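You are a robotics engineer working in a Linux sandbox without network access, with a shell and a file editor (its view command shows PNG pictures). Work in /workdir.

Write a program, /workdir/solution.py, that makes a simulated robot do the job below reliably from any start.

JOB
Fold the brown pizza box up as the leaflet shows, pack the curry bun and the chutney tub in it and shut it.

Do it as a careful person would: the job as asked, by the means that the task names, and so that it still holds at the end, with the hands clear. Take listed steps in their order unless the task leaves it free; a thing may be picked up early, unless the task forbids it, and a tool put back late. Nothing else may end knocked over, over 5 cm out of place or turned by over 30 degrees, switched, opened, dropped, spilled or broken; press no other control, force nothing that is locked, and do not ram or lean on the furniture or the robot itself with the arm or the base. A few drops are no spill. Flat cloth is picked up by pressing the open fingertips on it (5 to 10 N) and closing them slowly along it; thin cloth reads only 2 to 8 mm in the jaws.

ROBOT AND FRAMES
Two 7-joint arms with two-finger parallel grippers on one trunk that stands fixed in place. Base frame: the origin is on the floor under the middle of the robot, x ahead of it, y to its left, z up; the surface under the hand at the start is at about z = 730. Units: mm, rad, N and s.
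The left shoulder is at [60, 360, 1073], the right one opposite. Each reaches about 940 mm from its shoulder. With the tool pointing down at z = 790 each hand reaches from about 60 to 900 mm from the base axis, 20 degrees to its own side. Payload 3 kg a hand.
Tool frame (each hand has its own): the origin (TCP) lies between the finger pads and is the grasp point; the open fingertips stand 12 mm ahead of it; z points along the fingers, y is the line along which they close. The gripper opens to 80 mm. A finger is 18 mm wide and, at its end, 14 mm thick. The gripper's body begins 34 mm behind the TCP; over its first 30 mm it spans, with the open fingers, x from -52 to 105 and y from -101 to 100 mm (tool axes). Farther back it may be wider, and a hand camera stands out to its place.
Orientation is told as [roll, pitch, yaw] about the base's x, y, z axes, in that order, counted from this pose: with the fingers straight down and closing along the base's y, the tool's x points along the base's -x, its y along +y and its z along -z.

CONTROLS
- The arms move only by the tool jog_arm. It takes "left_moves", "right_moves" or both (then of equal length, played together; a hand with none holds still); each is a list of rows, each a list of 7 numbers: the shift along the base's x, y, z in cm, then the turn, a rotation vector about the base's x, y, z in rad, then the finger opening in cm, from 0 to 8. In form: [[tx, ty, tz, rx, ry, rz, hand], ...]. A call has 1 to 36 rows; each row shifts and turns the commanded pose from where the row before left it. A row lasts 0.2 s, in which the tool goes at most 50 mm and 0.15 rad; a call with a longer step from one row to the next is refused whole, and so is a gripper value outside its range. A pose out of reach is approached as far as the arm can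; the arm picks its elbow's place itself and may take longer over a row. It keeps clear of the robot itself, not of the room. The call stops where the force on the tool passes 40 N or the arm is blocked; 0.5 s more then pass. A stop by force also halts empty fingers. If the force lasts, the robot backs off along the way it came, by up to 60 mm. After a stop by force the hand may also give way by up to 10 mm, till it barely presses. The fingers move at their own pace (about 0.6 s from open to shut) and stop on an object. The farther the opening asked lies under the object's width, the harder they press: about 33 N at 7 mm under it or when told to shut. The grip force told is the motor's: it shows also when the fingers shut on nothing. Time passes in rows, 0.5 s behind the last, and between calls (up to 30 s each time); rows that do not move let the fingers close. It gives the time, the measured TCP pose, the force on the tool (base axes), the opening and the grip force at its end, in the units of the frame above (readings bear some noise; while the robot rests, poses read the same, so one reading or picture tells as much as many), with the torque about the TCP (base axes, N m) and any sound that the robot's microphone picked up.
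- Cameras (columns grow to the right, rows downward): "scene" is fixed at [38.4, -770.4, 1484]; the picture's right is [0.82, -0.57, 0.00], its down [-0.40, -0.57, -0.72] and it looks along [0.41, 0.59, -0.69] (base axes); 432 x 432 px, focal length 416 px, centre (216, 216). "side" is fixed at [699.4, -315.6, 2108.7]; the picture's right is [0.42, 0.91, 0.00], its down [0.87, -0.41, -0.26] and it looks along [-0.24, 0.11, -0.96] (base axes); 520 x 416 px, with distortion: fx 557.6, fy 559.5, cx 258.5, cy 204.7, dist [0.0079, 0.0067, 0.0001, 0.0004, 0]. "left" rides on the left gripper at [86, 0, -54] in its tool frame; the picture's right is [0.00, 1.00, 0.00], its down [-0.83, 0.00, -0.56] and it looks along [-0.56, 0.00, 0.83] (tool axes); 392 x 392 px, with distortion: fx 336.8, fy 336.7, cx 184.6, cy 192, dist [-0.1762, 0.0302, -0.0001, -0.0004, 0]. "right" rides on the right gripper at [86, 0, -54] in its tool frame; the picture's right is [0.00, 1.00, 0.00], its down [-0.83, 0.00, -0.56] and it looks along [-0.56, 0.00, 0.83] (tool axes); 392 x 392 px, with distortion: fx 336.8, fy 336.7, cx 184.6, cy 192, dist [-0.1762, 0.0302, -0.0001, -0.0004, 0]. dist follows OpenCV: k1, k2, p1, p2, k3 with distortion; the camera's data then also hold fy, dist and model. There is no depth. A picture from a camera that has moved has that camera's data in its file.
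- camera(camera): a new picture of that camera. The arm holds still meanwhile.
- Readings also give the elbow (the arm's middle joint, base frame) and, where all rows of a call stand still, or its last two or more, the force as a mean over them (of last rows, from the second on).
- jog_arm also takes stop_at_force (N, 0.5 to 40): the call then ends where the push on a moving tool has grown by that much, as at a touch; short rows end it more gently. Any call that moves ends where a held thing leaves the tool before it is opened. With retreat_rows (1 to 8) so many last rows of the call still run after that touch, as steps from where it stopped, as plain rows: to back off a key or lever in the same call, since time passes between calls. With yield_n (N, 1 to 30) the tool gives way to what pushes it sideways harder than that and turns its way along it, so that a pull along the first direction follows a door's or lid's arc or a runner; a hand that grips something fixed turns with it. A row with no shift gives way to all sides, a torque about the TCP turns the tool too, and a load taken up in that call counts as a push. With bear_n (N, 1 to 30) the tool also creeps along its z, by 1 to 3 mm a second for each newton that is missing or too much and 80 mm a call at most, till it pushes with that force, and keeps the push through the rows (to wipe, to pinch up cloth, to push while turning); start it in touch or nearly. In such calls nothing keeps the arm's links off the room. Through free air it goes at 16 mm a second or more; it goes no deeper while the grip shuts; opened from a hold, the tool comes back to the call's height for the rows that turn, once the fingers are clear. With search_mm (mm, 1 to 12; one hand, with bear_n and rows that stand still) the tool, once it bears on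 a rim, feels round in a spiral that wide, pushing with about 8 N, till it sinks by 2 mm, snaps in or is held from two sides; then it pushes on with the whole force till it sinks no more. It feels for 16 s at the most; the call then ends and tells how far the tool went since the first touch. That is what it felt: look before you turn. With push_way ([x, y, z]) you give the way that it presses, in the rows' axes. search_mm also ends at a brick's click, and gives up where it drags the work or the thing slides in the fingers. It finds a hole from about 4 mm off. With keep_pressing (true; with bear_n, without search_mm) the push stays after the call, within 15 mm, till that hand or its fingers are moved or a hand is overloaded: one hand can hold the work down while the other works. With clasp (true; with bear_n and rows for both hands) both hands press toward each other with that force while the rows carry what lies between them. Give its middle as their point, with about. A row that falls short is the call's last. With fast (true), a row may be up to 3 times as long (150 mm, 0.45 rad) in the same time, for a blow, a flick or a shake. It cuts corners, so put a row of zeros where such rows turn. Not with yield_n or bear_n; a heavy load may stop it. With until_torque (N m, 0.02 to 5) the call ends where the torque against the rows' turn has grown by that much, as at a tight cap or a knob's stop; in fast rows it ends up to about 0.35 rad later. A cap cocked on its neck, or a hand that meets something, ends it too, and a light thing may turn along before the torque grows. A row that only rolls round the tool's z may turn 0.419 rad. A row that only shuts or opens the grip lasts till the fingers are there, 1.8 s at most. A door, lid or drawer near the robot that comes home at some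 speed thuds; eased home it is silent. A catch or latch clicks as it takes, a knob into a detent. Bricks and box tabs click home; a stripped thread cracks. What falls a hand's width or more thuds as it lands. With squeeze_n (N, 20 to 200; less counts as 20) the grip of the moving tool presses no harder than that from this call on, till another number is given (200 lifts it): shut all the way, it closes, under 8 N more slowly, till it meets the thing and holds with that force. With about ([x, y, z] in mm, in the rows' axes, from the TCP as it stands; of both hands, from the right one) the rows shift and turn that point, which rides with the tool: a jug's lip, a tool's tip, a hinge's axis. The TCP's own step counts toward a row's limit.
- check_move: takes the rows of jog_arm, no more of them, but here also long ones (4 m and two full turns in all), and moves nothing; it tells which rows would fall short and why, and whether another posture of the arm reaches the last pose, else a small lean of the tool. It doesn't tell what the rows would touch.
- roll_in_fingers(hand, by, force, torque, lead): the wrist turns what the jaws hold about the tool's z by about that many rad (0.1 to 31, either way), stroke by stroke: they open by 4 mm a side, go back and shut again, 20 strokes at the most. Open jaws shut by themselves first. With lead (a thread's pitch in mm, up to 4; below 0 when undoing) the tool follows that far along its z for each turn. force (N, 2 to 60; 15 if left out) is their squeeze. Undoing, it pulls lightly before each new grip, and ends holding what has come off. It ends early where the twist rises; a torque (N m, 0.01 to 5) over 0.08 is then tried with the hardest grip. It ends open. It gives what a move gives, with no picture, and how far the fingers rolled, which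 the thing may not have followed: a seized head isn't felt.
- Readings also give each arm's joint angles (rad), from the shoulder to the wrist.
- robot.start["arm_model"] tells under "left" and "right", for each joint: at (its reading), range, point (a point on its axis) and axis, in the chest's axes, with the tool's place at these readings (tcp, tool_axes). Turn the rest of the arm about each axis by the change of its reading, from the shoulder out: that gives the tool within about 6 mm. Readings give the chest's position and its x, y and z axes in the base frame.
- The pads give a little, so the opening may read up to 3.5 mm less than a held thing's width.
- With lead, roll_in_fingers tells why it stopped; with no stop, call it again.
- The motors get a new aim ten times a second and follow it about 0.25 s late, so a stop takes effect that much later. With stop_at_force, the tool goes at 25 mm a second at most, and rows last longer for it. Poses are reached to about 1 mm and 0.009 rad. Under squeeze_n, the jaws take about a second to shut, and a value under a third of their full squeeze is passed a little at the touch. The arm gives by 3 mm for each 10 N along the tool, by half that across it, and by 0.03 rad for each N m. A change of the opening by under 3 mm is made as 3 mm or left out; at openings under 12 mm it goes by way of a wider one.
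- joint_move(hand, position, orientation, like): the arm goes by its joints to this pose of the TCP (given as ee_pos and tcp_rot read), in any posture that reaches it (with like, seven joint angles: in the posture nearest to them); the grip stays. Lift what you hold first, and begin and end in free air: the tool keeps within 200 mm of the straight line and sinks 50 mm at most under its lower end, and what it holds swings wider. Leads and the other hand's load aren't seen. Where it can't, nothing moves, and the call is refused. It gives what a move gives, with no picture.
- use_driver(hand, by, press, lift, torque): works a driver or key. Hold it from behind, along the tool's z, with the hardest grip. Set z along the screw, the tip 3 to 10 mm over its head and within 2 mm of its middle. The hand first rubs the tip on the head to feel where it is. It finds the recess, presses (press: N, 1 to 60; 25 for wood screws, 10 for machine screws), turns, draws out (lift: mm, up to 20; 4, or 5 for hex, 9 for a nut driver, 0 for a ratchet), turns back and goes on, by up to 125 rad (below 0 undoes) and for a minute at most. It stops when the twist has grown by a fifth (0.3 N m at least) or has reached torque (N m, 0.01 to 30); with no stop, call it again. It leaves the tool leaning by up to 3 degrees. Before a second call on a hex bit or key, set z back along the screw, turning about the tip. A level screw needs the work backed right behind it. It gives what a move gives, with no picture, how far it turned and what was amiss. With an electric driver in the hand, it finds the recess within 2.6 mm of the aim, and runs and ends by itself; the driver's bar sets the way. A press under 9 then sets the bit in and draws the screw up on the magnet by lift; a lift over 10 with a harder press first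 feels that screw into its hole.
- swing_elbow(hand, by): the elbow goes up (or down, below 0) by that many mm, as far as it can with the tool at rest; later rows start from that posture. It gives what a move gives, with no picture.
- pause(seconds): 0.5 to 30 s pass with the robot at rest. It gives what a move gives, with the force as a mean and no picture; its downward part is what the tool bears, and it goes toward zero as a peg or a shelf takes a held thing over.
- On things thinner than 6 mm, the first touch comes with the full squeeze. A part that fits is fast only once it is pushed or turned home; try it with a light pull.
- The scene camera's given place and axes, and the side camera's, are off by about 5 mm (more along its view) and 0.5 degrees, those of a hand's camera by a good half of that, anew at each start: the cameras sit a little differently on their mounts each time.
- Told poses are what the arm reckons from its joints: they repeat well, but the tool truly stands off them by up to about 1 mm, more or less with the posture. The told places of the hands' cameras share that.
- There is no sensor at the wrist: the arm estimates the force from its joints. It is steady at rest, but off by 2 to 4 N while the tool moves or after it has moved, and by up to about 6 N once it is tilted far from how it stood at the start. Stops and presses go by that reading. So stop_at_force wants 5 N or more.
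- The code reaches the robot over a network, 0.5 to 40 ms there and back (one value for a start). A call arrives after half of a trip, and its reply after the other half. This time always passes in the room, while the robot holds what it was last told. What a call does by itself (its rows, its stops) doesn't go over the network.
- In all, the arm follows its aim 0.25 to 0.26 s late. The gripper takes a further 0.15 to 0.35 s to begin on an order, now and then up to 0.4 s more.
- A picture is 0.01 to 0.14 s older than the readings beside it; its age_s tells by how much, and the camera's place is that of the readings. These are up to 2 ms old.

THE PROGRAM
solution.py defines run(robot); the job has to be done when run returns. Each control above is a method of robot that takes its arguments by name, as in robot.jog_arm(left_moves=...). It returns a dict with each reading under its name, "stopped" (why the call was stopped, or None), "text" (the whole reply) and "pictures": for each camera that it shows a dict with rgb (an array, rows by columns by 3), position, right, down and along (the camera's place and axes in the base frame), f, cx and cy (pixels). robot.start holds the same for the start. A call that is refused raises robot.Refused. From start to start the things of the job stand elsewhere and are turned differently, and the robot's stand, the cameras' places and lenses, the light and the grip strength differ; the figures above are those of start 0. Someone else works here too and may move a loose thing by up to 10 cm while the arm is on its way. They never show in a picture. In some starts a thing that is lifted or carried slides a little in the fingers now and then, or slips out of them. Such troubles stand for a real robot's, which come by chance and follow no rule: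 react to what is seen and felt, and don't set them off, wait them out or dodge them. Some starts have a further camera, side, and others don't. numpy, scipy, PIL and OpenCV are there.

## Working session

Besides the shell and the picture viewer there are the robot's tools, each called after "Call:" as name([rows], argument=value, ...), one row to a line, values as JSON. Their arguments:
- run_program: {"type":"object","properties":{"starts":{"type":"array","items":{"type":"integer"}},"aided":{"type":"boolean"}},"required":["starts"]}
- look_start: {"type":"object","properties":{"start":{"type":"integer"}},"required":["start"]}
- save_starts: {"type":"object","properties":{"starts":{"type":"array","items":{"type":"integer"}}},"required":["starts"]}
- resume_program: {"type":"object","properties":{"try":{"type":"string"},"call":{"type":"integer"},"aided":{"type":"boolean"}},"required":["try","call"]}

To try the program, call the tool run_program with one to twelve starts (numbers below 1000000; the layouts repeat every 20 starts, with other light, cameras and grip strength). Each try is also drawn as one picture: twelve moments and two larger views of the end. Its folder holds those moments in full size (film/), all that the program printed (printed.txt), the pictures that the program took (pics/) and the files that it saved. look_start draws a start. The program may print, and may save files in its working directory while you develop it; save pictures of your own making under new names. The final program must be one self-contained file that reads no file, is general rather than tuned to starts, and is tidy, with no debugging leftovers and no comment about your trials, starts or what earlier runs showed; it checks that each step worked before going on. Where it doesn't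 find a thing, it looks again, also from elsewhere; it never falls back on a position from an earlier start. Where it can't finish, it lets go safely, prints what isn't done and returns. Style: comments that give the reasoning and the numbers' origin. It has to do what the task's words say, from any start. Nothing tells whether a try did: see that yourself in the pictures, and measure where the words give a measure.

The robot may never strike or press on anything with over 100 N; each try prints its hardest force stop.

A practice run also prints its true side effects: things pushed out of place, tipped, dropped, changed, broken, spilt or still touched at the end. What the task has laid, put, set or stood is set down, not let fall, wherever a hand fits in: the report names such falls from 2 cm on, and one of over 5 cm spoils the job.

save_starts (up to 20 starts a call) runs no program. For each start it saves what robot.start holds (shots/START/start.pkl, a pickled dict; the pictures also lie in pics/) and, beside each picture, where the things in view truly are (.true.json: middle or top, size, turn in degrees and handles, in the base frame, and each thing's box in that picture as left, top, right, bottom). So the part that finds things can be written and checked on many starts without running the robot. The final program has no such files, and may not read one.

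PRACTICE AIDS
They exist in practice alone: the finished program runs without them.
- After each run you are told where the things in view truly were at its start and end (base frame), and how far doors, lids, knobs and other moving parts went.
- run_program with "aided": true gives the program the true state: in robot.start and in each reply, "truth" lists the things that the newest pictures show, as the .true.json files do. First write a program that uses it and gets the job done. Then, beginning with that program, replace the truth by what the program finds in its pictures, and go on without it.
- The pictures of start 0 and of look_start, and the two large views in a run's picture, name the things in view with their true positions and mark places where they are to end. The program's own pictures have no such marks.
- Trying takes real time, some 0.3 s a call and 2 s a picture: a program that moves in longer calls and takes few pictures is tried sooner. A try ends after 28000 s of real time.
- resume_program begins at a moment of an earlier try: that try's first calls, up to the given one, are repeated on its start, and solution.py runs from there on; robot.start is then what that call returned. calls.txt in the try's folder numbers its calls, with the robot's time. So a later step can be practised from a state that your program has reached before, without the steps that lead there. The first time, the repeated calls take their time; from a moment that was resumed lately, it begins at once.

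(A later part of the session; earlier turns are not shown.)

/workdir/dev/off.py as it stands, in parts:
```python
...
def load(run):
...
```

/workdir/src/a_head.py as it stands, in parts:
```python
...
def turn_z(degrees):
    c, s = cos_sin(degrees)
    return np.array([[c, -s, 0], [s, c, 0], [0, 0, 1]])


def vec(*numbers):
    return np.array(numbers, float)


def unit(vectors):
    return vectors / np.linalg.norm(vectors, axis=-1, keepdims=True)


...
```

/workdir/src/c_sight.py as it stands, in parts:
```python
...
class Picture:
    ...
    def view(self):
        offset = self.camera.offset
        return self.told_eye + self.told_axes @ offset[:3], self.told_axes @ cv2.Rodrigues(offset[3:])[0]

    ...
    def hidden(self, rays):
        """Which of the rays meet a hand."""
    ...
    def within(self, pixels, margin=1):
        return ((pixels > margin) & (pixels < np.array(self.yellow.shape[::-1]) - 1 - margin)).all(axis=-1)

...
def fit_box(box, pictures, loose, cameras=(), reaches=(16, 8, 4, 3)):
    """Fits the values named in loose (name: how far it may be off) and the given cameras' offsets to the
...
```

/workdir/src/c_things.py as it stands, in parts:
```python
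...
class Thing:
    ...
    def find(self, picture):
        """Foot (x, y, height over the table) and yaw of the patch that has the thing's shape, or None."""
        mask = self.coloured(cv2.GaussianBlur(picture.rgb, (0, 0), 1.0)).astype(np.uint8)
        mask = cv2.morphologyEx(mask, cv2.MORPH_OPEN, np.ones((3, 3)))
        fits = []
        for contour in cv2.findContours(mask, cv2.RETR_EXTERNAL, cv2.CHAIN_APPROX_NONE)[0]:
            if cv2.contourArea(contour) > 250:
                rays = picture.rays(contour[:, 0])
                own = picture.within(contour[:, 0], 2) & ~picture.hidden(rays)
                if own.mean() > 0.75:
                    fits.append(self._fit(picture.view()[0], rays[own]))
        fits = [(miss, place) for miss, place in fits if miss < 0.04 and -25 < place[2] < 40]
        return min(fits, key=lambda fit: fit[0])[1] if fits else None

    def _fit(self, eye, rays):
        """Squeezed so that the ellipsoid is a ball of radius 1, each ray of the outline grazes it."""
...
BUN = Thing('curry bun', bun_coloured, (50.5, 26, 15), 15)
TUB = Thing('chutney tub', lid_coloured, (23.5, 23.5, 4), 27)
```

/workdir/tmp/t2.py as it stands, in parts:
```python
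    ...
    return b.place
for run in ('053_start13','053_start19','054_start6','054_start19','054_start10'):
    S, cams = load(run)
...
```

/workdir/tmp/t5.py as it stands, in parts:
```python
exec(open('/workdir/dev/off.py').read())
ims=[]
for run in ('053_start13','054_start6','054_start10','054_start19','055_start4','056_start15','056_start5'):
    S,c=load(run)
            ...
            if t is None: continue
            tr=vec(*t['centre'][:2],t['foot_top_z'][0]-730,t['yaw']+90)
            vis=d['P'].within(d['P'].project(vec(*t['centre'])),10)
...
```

View /workdir/tmp/a.png

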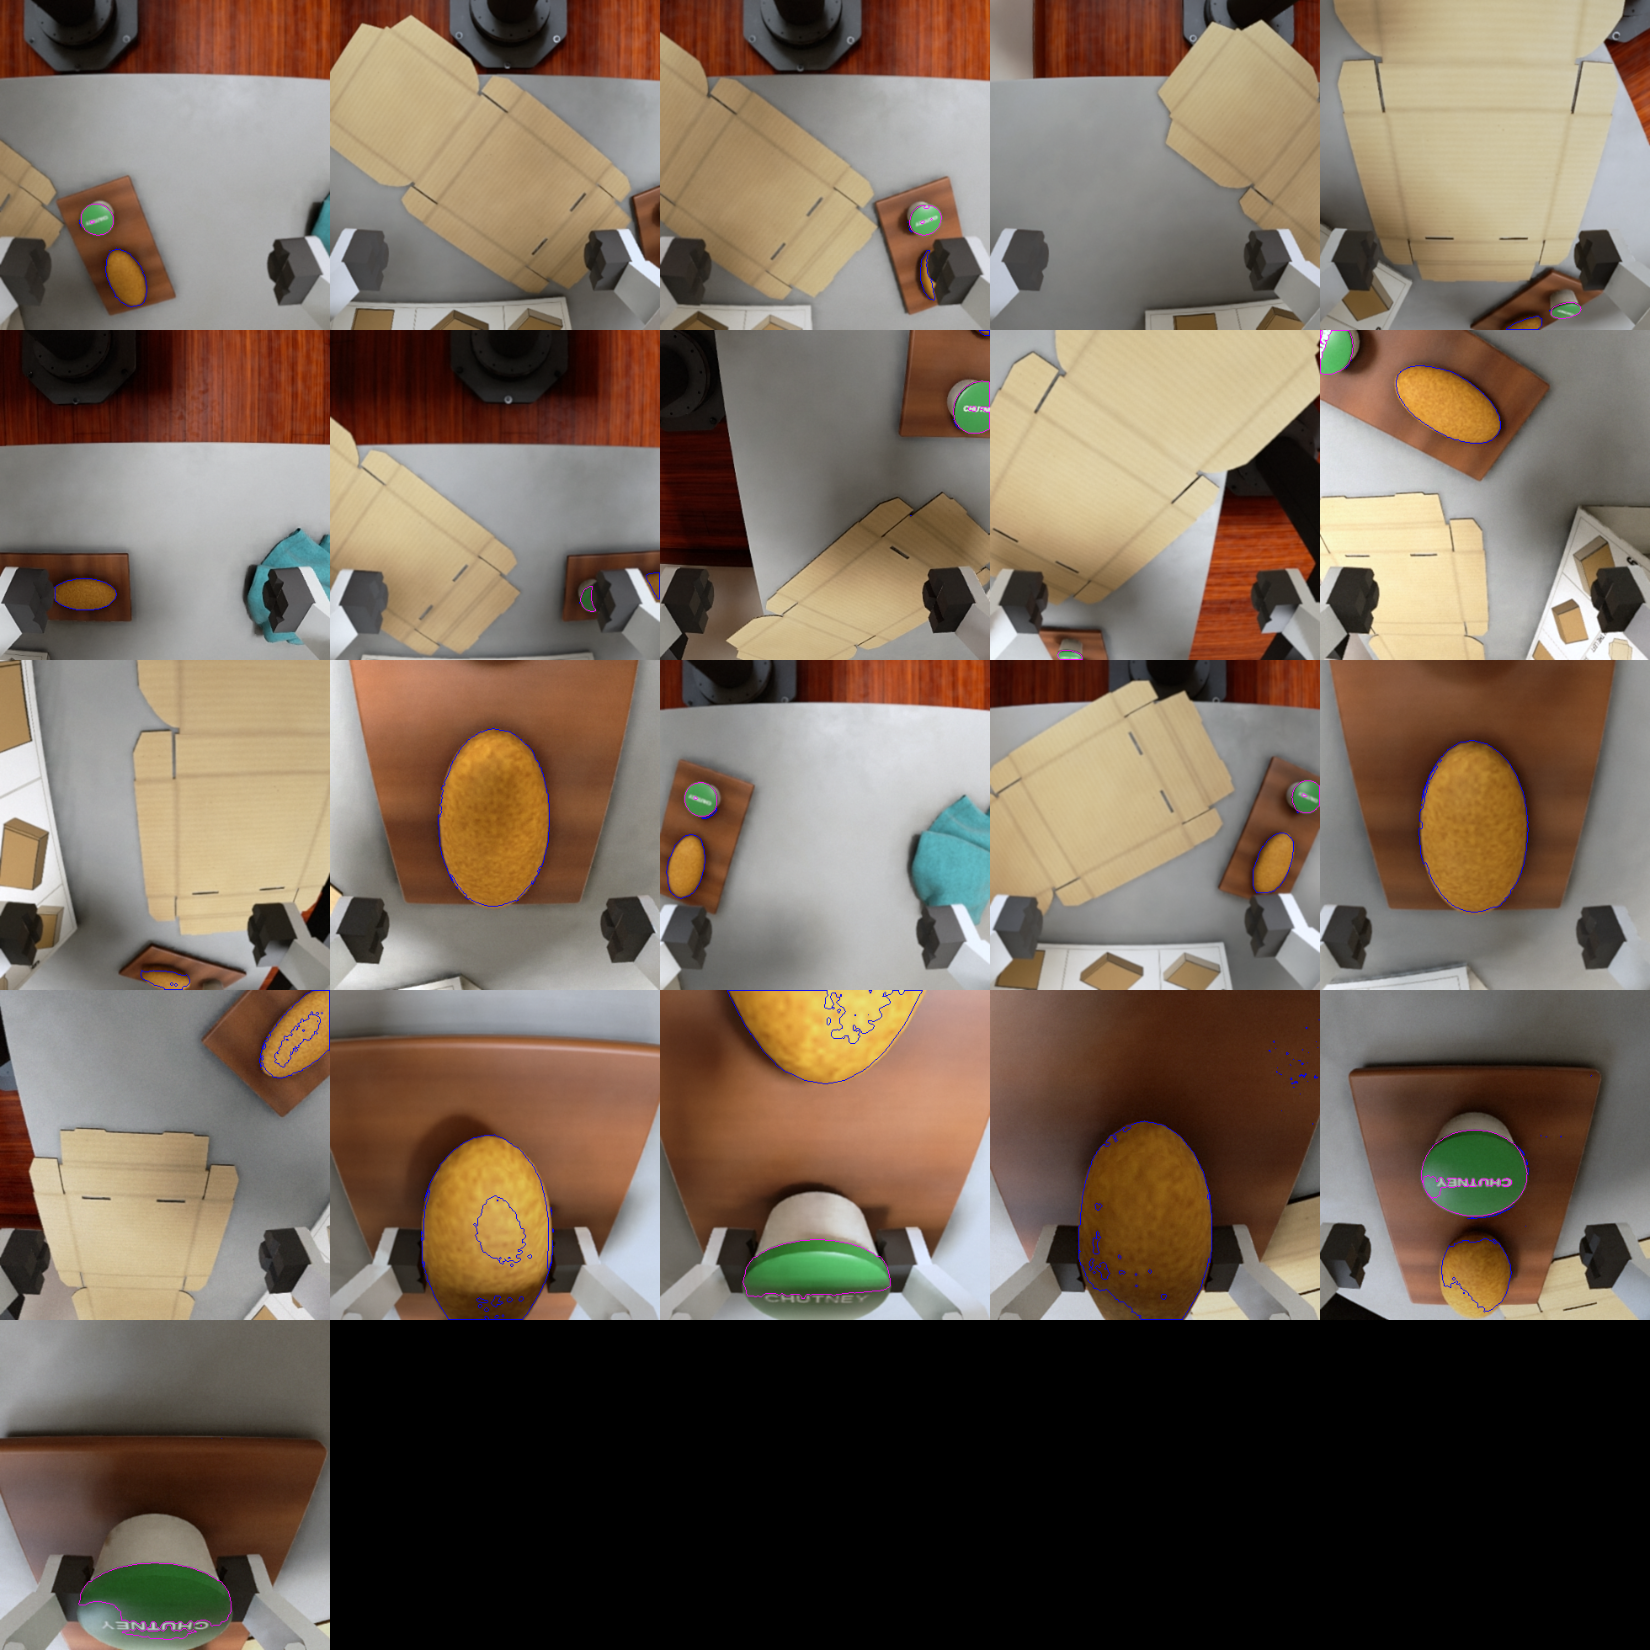

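```bash
cd /workdir; python3 - <<'E'
import re
s=open('src/c_things.py').read()
s=s.replace("""            if cv2.contourArea(contour) > 250:
                rays = picture.rays(contour[:, 0])
                own = picture.within(contour[:, 0], 2) & ~picture.hidden(rays)
                if own.mean() > 0.75:
                    fits.append(self._fit(picture.view()[0], rays[own]))
""","""            if cv2.contourArea(contour) > 250:
                # Glare bites notches out of the patch: only points on its hull are on the true outline.
                hull, pixels = cv2.convexHull(contour), contour[:, 0].astype(float)
                pixels = pixels[[cv2.pointPolygonTest(hull, tuple(pixel), True) < 1.5 for pixel in pixels]]
                rays = picture.rays(pixels)
                own = picture.within(pixels, 2) & ~picture.hidden(rays)
                if own.sum() > 0.6 * cv2.arcLength(hull, True) / 1.1:
                    fits.append(self._fit(picture.view()[0], rays[own]))
""")
open('src/c_things.py','w').write(s)
E
cat > tmp/t6.py <<'E'
exec(open('/workdir/dev/off.py').read())
obs={BUN:[],TUB:[]}
for run in ('053_start13','053_start19','053_start10','054_start6','054_start10','054_start19'):
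    S,c=load(run)
    fit_box(S[0]['box'], [d['P'] for d in S[:6]], dict(x=20,y=20,yaw=5), list(c.values()))
    for d in S:
        for th in (BUN,TUB):
            t=d['T'].get(th.name)
            if t is None: continue
            tr=vec(*t['centre'][:2],t['foot_top_z'][0]-730,t['yaw']+90)
            got=[]
            th._fit=lambda eye,rays:(got.append((eye,rays)),(1,tr))[1]
            th.find(d['P']); del th._fit
            for eye,rays in got:
                if unit(rays.mean(0))@unit(vec(*t['centre'])-eye)>0.99 and 100<eye[2]-730<300: obs[th].append((eye,rays,tr))
for th in obs:
    def res(p):
        out=[]
        for eye,rays,pl in obs[th]:
            sq=turn_z(pl[3])/p[:3]; m=(pl[:3]+(0,0,730+p[3])-eye)@sq
            out.append(np.linalg.norm(np.cross(unit(rays@sq),m),axis=1)-1)
        return np.concatenate(out)
    r=least_squares(res,[*th.half_axes,th.middle],loss='cauchy',f_scale=.05); print(th.name,len(obs[th]),r.x,np.median(np.abs(r.fun)))
    for ha,mi in ((th.half_axes,th.middle),(r.x[:3],r.x[3])):
        th.half_axes,th.middle=ha,mi; print(ha,mi)
        for eye,rays,tr in obs[th]:
            m,p=th._fit(eye,rays); e=p-tr; e[3]=(e[3]+90)%180-90; e[:2]=turn_z(-tr[3])[:2,:2]@e[:2]; print('  h%.0f tilt %.0f %.3f'%(eye[2]-730,np.degrees(np.arccos(-unit(rays.mean(0))[2])),m),e)
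E
python3 tmp/t6.py
```

```text
Traceback (most recent call last):
  File "/workdir/tmp/t6.py", line 4, in <module>
    S,c=load(run)
        ~~~~^^^^^
  File "<string>", line 9, in load
FileNotFoundError: [Errno 2] No such file or directory: 'runs/053_start10/shots.pkl'
```

```bash
cd /workdir; sed -i "s/'053_start10',//" tmp/t6.py; python3 tmp/t6.py
```

```text
curry bun 9 [50.55 25.88  8.6  16.68] 0.02340985275236035
[50.5 26.  15. ] 15
  h221 tilt 17 0.006 [-2.13 -0.96 -4.61 -0.39]
  h134 tilt 34 0.011 [-1.08 -1.3  -1.72 -0.  ]
  h265 tilt 18 0.007 [ 2.53 -2.29 -2.67 -0.27]
  h266 tilt 64 0.044 [-61.52  85.33 -48.93  10.92]
  h222 tilt 17 0.006 [ 0.9  -0.39 -0.16 -0.24]
  h135 tilt 34 0.008 [ 0.71  0.32 -0.34 -0.2 ]
  h268 tilt 16 0.009 [-1.74  1.65  7.31 -0.53]
  h226 tilt 17 0.006 [-1.05  1.71  4.3  -0.3 ]
  h138 tilt 35 0.006 [-0.77  1.56  1.5   0.83]
[50.55 25.88  8.6 ] 16.683576565752244
  h221 tilt 17 0.006 [-2.03 -0.96 -5.22 -0.39]
  h134 tilt 34 0.015 [-0.76 -1.3  -1.62  0.01]
  h265 tilt 18 0.010 [ 2.47 -1.75 -2.   -0.37]
  h266 tilt 64 0.029 [-14.55  22.18 -14.43   8.95]
  h222 tilt 17 0.005 [ 0.79 -0.39 -0.77 -0.24]
  h135 tilt 34 0.008 [ 0.37  0.31 -0.29 -0.08]
  h268 tilt 16 0.009 [-1.87  1.71  6.87 -0.63]
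  h226 tilt 17 0.006 [-1.15  1.71  3.7  -0.31]
  h138 tilt 35 0.006 [-1.19  1.52  1.6   0.75]
chutney tub 5 [24.85 23.88  2.31 25.99] 0.04055953361806308
[23.5 23.5  4. ] 27
  h243 tilt 65 0.019 [-22.28 -20.81  14.3  -52.04]
  h264 tilt 33 0.009 [-1.82  0.35 -1.5  14.74]
  h221 tilt 43 0.015 [  1.92  -0.98   1.81 -60.65]
  h134 tilt 63 0.016 [ 4.33 -1.45  0.7  74.32]
  h265 tilt 26 0.011 [  2.25  -1.74   1.38 -45.32]
[24.85 23.88  2.31] 25.9855029054819
  h243 tilt 65 0.019 [-19.72 -17.33  13.41  58.34]
  h264 tilt 33 0.007 [-4.42 -4.56 -8.37 59.33]
  h221 tilt 43 0.013 [-4.53 -1.04 -3.85 -2.3 ]
  h134 tilt 63 0.016 [ 0.89 -1.47  0.11  5.64]
  h265 tilt 26 0.000 [118.5   72.17 226.51 -71.85]
```

```bash
cd /workdir; cat runs/056_start5/log.txt | cut -c1-260 | head -60; grep -h "STOP" runs/*/log.txt | sed -E 's/.*STOP //' | sed -E 's/[0-9.-]+/N/g' | sort | uniq -c | sort -rn | head -20; grep -h "heard" runs/*/log.txt | sed -E 's/.*\| //' | sort | uniq -c
```

```text
[1] take_posture R(470.1 -479.9 199.4) F(1 -1 1) box<444 -151 732 -18/0> bun<394 92 757 144/0> tub<459 181 757 144/0> board<418 125 736 144/0> leaf<707 -298 863 -89/0>
[2] take_posture L(470.3 59.7 199.8) F(0 1 0)
[3] body cam left
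[4] body L(20.0 0.2 160.0) F(-0 0 1)
[5] body cam left
[6] body L(0.3 -0.1 71.1) F(1 0 0)
[7] body cam left
[8] body L(-0.0 0.0 14.4) F(-0 0 2)
[9] body L(-0.1 0.1 14.5) F(-0 1 2)
[10] body L(-0.1 0.1 14.4) F(-0 1 2) g46.6/1.5N
asked 46 46.6 1.5
[11] body L(-0.1 0.1 14.4) F(-0 1 2) g42.8/4.2N STOP stopped in row 3 (left hand): the held thing left the tool; the commanded pose is now the measured one
stopped in row 3 (left hand): the held thing left the tool; the commanded pose is now the measured one
asked 43 42.8 4.2
[12] body L(-0.1 0.1 14.4) F(-0 1 2) g40.8/7.0N
asked 40 40.8 7.0
[13] body L(-0.4 -0.3 26.2) F(-1 0 -2) g40.8/7.3N bun<394 92 769 144/0>
[14] body cam left
40.8 7.3 {'name': 'curry bun', 'centre': [394.0, 92.0, 769.0], 'size': [52.0, 101.0, 30.0], 'yaw': 144.0, 'tilt': 0, 'foot_top_z': [754.0, 784.0]}
[15] body L(-0.0 -0.1 46.6) F(-1 -0 -2) g40.8/7.0N bun<394 92 790 144/0>
[16] body L(79.8 0.3 46.4) F(-0 1 0) g40.8/7.3N bun<348 27 789 144/0>
[17] body L(-0.5 0.2 46.3) F(1 1 -2) g40.8/6.2N bun<395 92 789 144/0>
[18] body L(0.0 -0.2 26.0) F(-1 1 0) g40.8/7.3N bun<394 92 769 144/0>
{'name': 'curry bun', 'centre': [394.0, 92.0, 769.0], 'size': [52.0, 101.0, 30.0], 'yaw': 144.0, 'tilt': 0, 'foot_top_z': [754.0, 784.0]}
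[19] body L(0.2 0.4 14.2) F(-1 1 -1) g40.8/7.0N bun<395 92 757 144/0>
[20] body L(0.3 0.5 14.3) F(-1 1 -0)
[21] body L(-0.5 -0.5 114.0) F(-0 0 -1)
[22] body cam left
[23] body L(19.9 0.2 140.2) F(1 -0 -1)
[24] body cam left
[25] body L(0.2 -0.1 69.9) F(1 1 0)
[26] body cam left
[27] body L(0.1 -0.3 15.6) F(-1 -0 0)
[28] body L(-0.1 -0.3 15.6) F(-1 -0 0)
[29] body L(-0.1 -0.3 15.7) F(-1 -0 0)
asked 47 49.0 0.0
[30] body L(-0.1 -0.3 15.6) F(-1 0 0)
asked 44 43.9 0.2
[31] body L(-0.4 -1.0 26.7) F(-1 -0 -2) tub<459 181 765 144/0>
[32] body cam left
{'name': 'chutney tub', 'centre': [459.0, 181.0, 765.0], 'size': [47.0, 47.0, 29.0], 'yaw': 144.0, 'tilt': 0, 'foot_top_z': [751.0, 780.0]}
[33] body L(-0.1 -0.3 15.7) F(0 1 1) tub<459 181 757 144/0>
[34] body L(-0.1 -0.2 15.6) F(1 1 1)
[35] body L(-0.3 -0.4 115.2) F(0 0 0)
[36] body cam left
real time 62 s
     14 stopped in row N (right hand): the force on the tool passed its limit 
      6 stopped in row N (right hand): the force on the tool changed by as muc
      6 stopped in row N (left hand): the held thing left the tool; the commanded pose is now the measured one
      5 stopped in row N (left hand): the force on the tool passed its limit at N N (the readings are from after the 
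      3 stopped in row N (right hand): the force on the tool passed its limit | stops so far: N, the hardest at N N
      2 stopped in row N (right hand): the force on the tool passed its limit  | stops so far: N, the hardest at N N
      1 stopped in row N (right hand): the force on the tool passed its limit
      1 stopped in row N (left hand): the force on the tool passed its limit at N N (the readings are from after the
      1 stopped in row N (left hand): the force on the tool passed its limit a
      1 stopped in row N (left hand): the force on the tool changed by as much
      1 slide ['STOP', 'N/N', 'STOP', 'STOP', 'STOP', 'STOP', 'STOP', 'STOP', 'STOP', 'STOP', 'STOP', 'STOP', 'STOP', 'STOP']
      1 free ['STOP', 'STOP', 'STOP', 'STOP', 'STOP', 'STOP', 'STOP', 'STOP', 'STOP', 'STOP', 'STOP', 'STOP', 'STOP', 'STOP']
      1 heard: click, click
```

```bash
cd /workdir; cat dev/x1.py; cat runs/052*/log.txt | cut -c1-200 | tail -70
```

```text
def run(robot):
    spy = Spy(robot); H = spy.hands = Hands(spy)
    try: body(spy, H)
    except Failed as e: log('FAILED', e)
    spy.dump()
def tb(spy):
    b = spy.truth['brown pizza box']; return np.array([*b['centre'][:2], (b['yaw'] + 360) % 360 - 180.])
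def body(spy, H):
    T = turn_y(24) @ DOWN
    for yl, yr in ((300, -90), (60, -370)):
        H.go_both([((430, yl, 320), T)], [((430, yr, 320), T)], step=45)
        spy.camera(camera='left'); spy.camera(camera='right')
    H.take_posture(RIGHT, (470, -350, 200), ACROSS[RIGHT]); H.take_posture(LEFT, (470, 60, 200), ACROSS[LEFT])
    spy.camera(camera='left'); spy.camera(camera='right')
    p = tb(spy); goal = np.array([max(400, p[0] - 15), min(p[1] - 30, -165), 0])
    H.go(RIGHT, (470, -480, 200))
    for k in range(2):
        p = tb(spy); H.set_frame(*p)
        H.fly(LEFT, (0, 0, 100), (0, 0, 12), tool=ACROSS[LEFT], step=30)
        H.go(LEFT, (0, 0, 4), (0, 0, 1), step=2.5)
        n = int(max(np.linalg.norm((goal - p)[:2]) / 5, abs(p[2]) / 1.5)) + 1
        H.set_frame(0, 0, 0)
        way = [(vec(q[0], q[1], 1), turn_z(q[2]) @ ACROSS[LEFT]) for q in np.linspace(p, goal, n + 1)[1:]]
        try:
            for i in range(0, n, 12): H.go(LEFT, *way[i:i + 12], bear_n=6)
        except Failed as e: log(e)
        log('goal', goal, 'aim', H.aimed_tip(LEFT)); H.aim[LEFT] = H.pose(LEFT)
        H.shift(LEFT, 0, 0, 100); spy.camera(camera='left'); log(tb(spy))
        if np.abs(tb(spy) - goal).max() < 3: break
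    H.set_frame(*goal)
    H.go_both([((0, 70, 170), ACROSS[LEFT])], [((30, -170, 170), ACROSS[RIGHT])])
    spy.camera(camera='left'); spy.camera(camera='right')
    H.go_both([((30, 70, 200), DOWN)], [((30, -190, 200), DOWN)])
    spy.camera(camera='left'); spy.camera(camera='right')
    # bun
    b = spy.truth['curry bun']; yaw = (b['yaw'] + 90 + 135) % 180 - 135
    H.go(RIGHT, (30, -250, 200))
    H.set_frame(*b['centre'][:2], yaw)
    H.fly(LEFT, (20, 0, 160), tool=DOWN); spy.camera(camera='left')
    H.fly(LEFT, (0, 0, 70)); spy.camera(camera='left')
    H.go(LEFT, (0, 0, 16), step=15, grip=70); spy.camera(camera='left')
    for g in GRIPS:
        H.jaws(LEFT, 58); H.jaws(LEFT, g, rows=5); log('asked', g, H.opening(LEFT), H.reading['left_grip_force'])
        if H.reading['left_grip_force'] > 3.5: break
    H.shift(LEFT, 0, 0, 12, step=6); spy.camera(camera='left'); log(H.opening(LEFT), H.reading['left_grip_force'], spy.truth['curry bun'])
    H.shift(LEFT, 0, 0, -12, step=3); H.jaws(LEFT, 70); H.shift(LEFT, 0, 0, 100); spy.camera(camera='left')
GRIPS = (54, 53, 52, 51, 50, 49, 48, 47, 46)
[234] hold -5.0: L[ 0.1 54.5  2.8] F[-5.6  5.9 18.7] Rw=92
-- saved base 234
[238] pinch 2.9: R[   0.  -309.8   16.1] F[ 0.5 -1.3  0.7]
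[239] lift 40: L[ 0.7 54.5  2.8] F[-2.9  1.  15.8] R[  -0.6 -256.7  155. ] F[ 0.4 -0.2 -1.2] bw=30 lid=13 fl=48
[240] lift 70: L[ 1.  53.8  2.9] F[-2.8  0.4 17.2] R[  -0.5 -163.9  218.9] F[-0.4 -0.4 -3.2] box[ 1.2 -1.9  1.7] 0/0 Rbe=87 bw=62 lid=10 fl=27
[241] back: R[   0.3 -281.2  118.4] F[ 1.  -1.8  1.1] Rbe=86 bw=27 lid=1 fl=69
[243] free: R[   0.5 -274.4  167.3] F[-0.2 -0.2 -1.2] bw=20 lid=-1
-- saved lid1 243
[247] 103: R[ -0.5 -66.  196.7] F[-1.1 -1.9  0.2] Rbe=90 bw=91 lid=12
[249] back: R[  -0.6 -296.4  112.9] F[-0.2 -1.1 -0.2] Rbe=86 bw=42 lid=-0
[250] off:
-- saved dwell 250
[254] stop: L[-0.5 97.4 45.4] F[-0.3  1.6 -2.5]
left sw 16 [0.101, 0.674, 0.454, 2.157, 1.649, 0.695, 0.374] right sw 73 [1.127, -1.297, -1.768, 2.592, -1.084, 0.97, -1.166]
[256] 70: R[  -0.1 -209.6  164.7] F[ 0.1 -1.3 -0.1] box[0.6 4.1 1.7] 0/0 Rbe=87 bw=66 lid=3
[257] 100: R[  -0.1 -111.9  174.6] F[-0.5 -1.8  0.1] box[1.6 4.2 0.7] 1/0 Rbe=90 bw=91 lid=8
[258] 120: R[ -0.2 -70.  138.7] F[ 0.8 -1.6  0.8] box[0.6 4.1 1.7] 0/0 lid=28
[259] 135: R[  0.3 -64.1  95.7] F[-0.9 -2.1  0.9] box[0.6 4.1 0.7] 0/0 lid=43
[260] 150: R[ -0.1 -66.3  68.1] F[ 0.5 -1.5  1.9] box[0.6 4.1 0.7] 0/0 lid=58
[261] 160: R[ -0.  -57.8  57.9] F[-0.1 -2.6  0.7] box[0.6 5.1 0.7] 0/0 lid=68
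[262] 165: R[ -0.2 -56.9  51.6] F[ 0.2 -1.1  1.3] box[0.6 4.1 0.7] 0/0 lid=73
-- saved shut2 263
[264] 76: R[ -0.1 -54.7  50.3] F[ 0.5 -0.9  0.7] box[0.6 4.1 0.7] 0/0 lid=75
[267] flap 95: L[-0.3 95.  57.5] F[-0.4  1.8 -2. ] R[ -0.2 -54.8  50.4] F[ 0.4 -1.5  0.3] box[0.6 4.1 0.7] 0/0 fl=84
[268] flap 90: L[ 0.3 90.5 56.9] F[-0.2  2.8 -1.9] R[ -0.1 -54.8  50.5] F[ 0.5 -1.6  0.2] box[0.8 2.1 0.7] 0/0 fl=88
[269] flap 86: L[-0.2 86.7 57.2] F[ 0.4  3.6 -2.4] R[ -0.1 -55.   50.5] F[ 0.6 -2.1  0.3] lid=76 fl=95
[270] flap 83: L[-0.  83.9 56.4] F[ 0.1  4.1 -3.5] R[ -0.1 -55.   50.6] F[ 0.2 -2.7  0.9] fl=102
[271] 79: L[ 0.1 84.3 56.5] F[ 0.3  4.9 -3.7] R[  0.1 -54.9  47.1] F[ 0.3 -4.2  3.8] lid=79 fl=103
[272] 82: L[-0.1 84.9 56.5] F[ 0.3  5.9 -3.8] R[  0.6 -55.3  43.8] F[-1.8 -5.4  4.8] bw=89 lid=82
[273] left off: box[0.8 2.1 0.7] 0/0 fl=92
[274] 86: R[ -0.3 -54.2  37.2] F[-0.  -1.   1.9] box[0.8 2.1 0.7] 0/0 lid=88 fl=91
[275] 90: R[ -0.6 -54.   33. ] F[-0.2 -1.1  2.5] box[-0.2  2.   0.7] 0/0 Lbe=98 lid=91 fl=89
[276] 94: R[ -0.4 -53.8  28.7] F[-0.1 -0.6  6.1] box[0.8 2.1 0.7] 0/0 lid=93 fl=87
[278] off: L[ -0.1 124.8  58.4] F[ 0.7  1.7 -2.8] R[ -0.1 -58.4  41.3] F[ 0.4 -0.6 -1.1] Ls=90
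[280] later:
-- saved shut3 281
```

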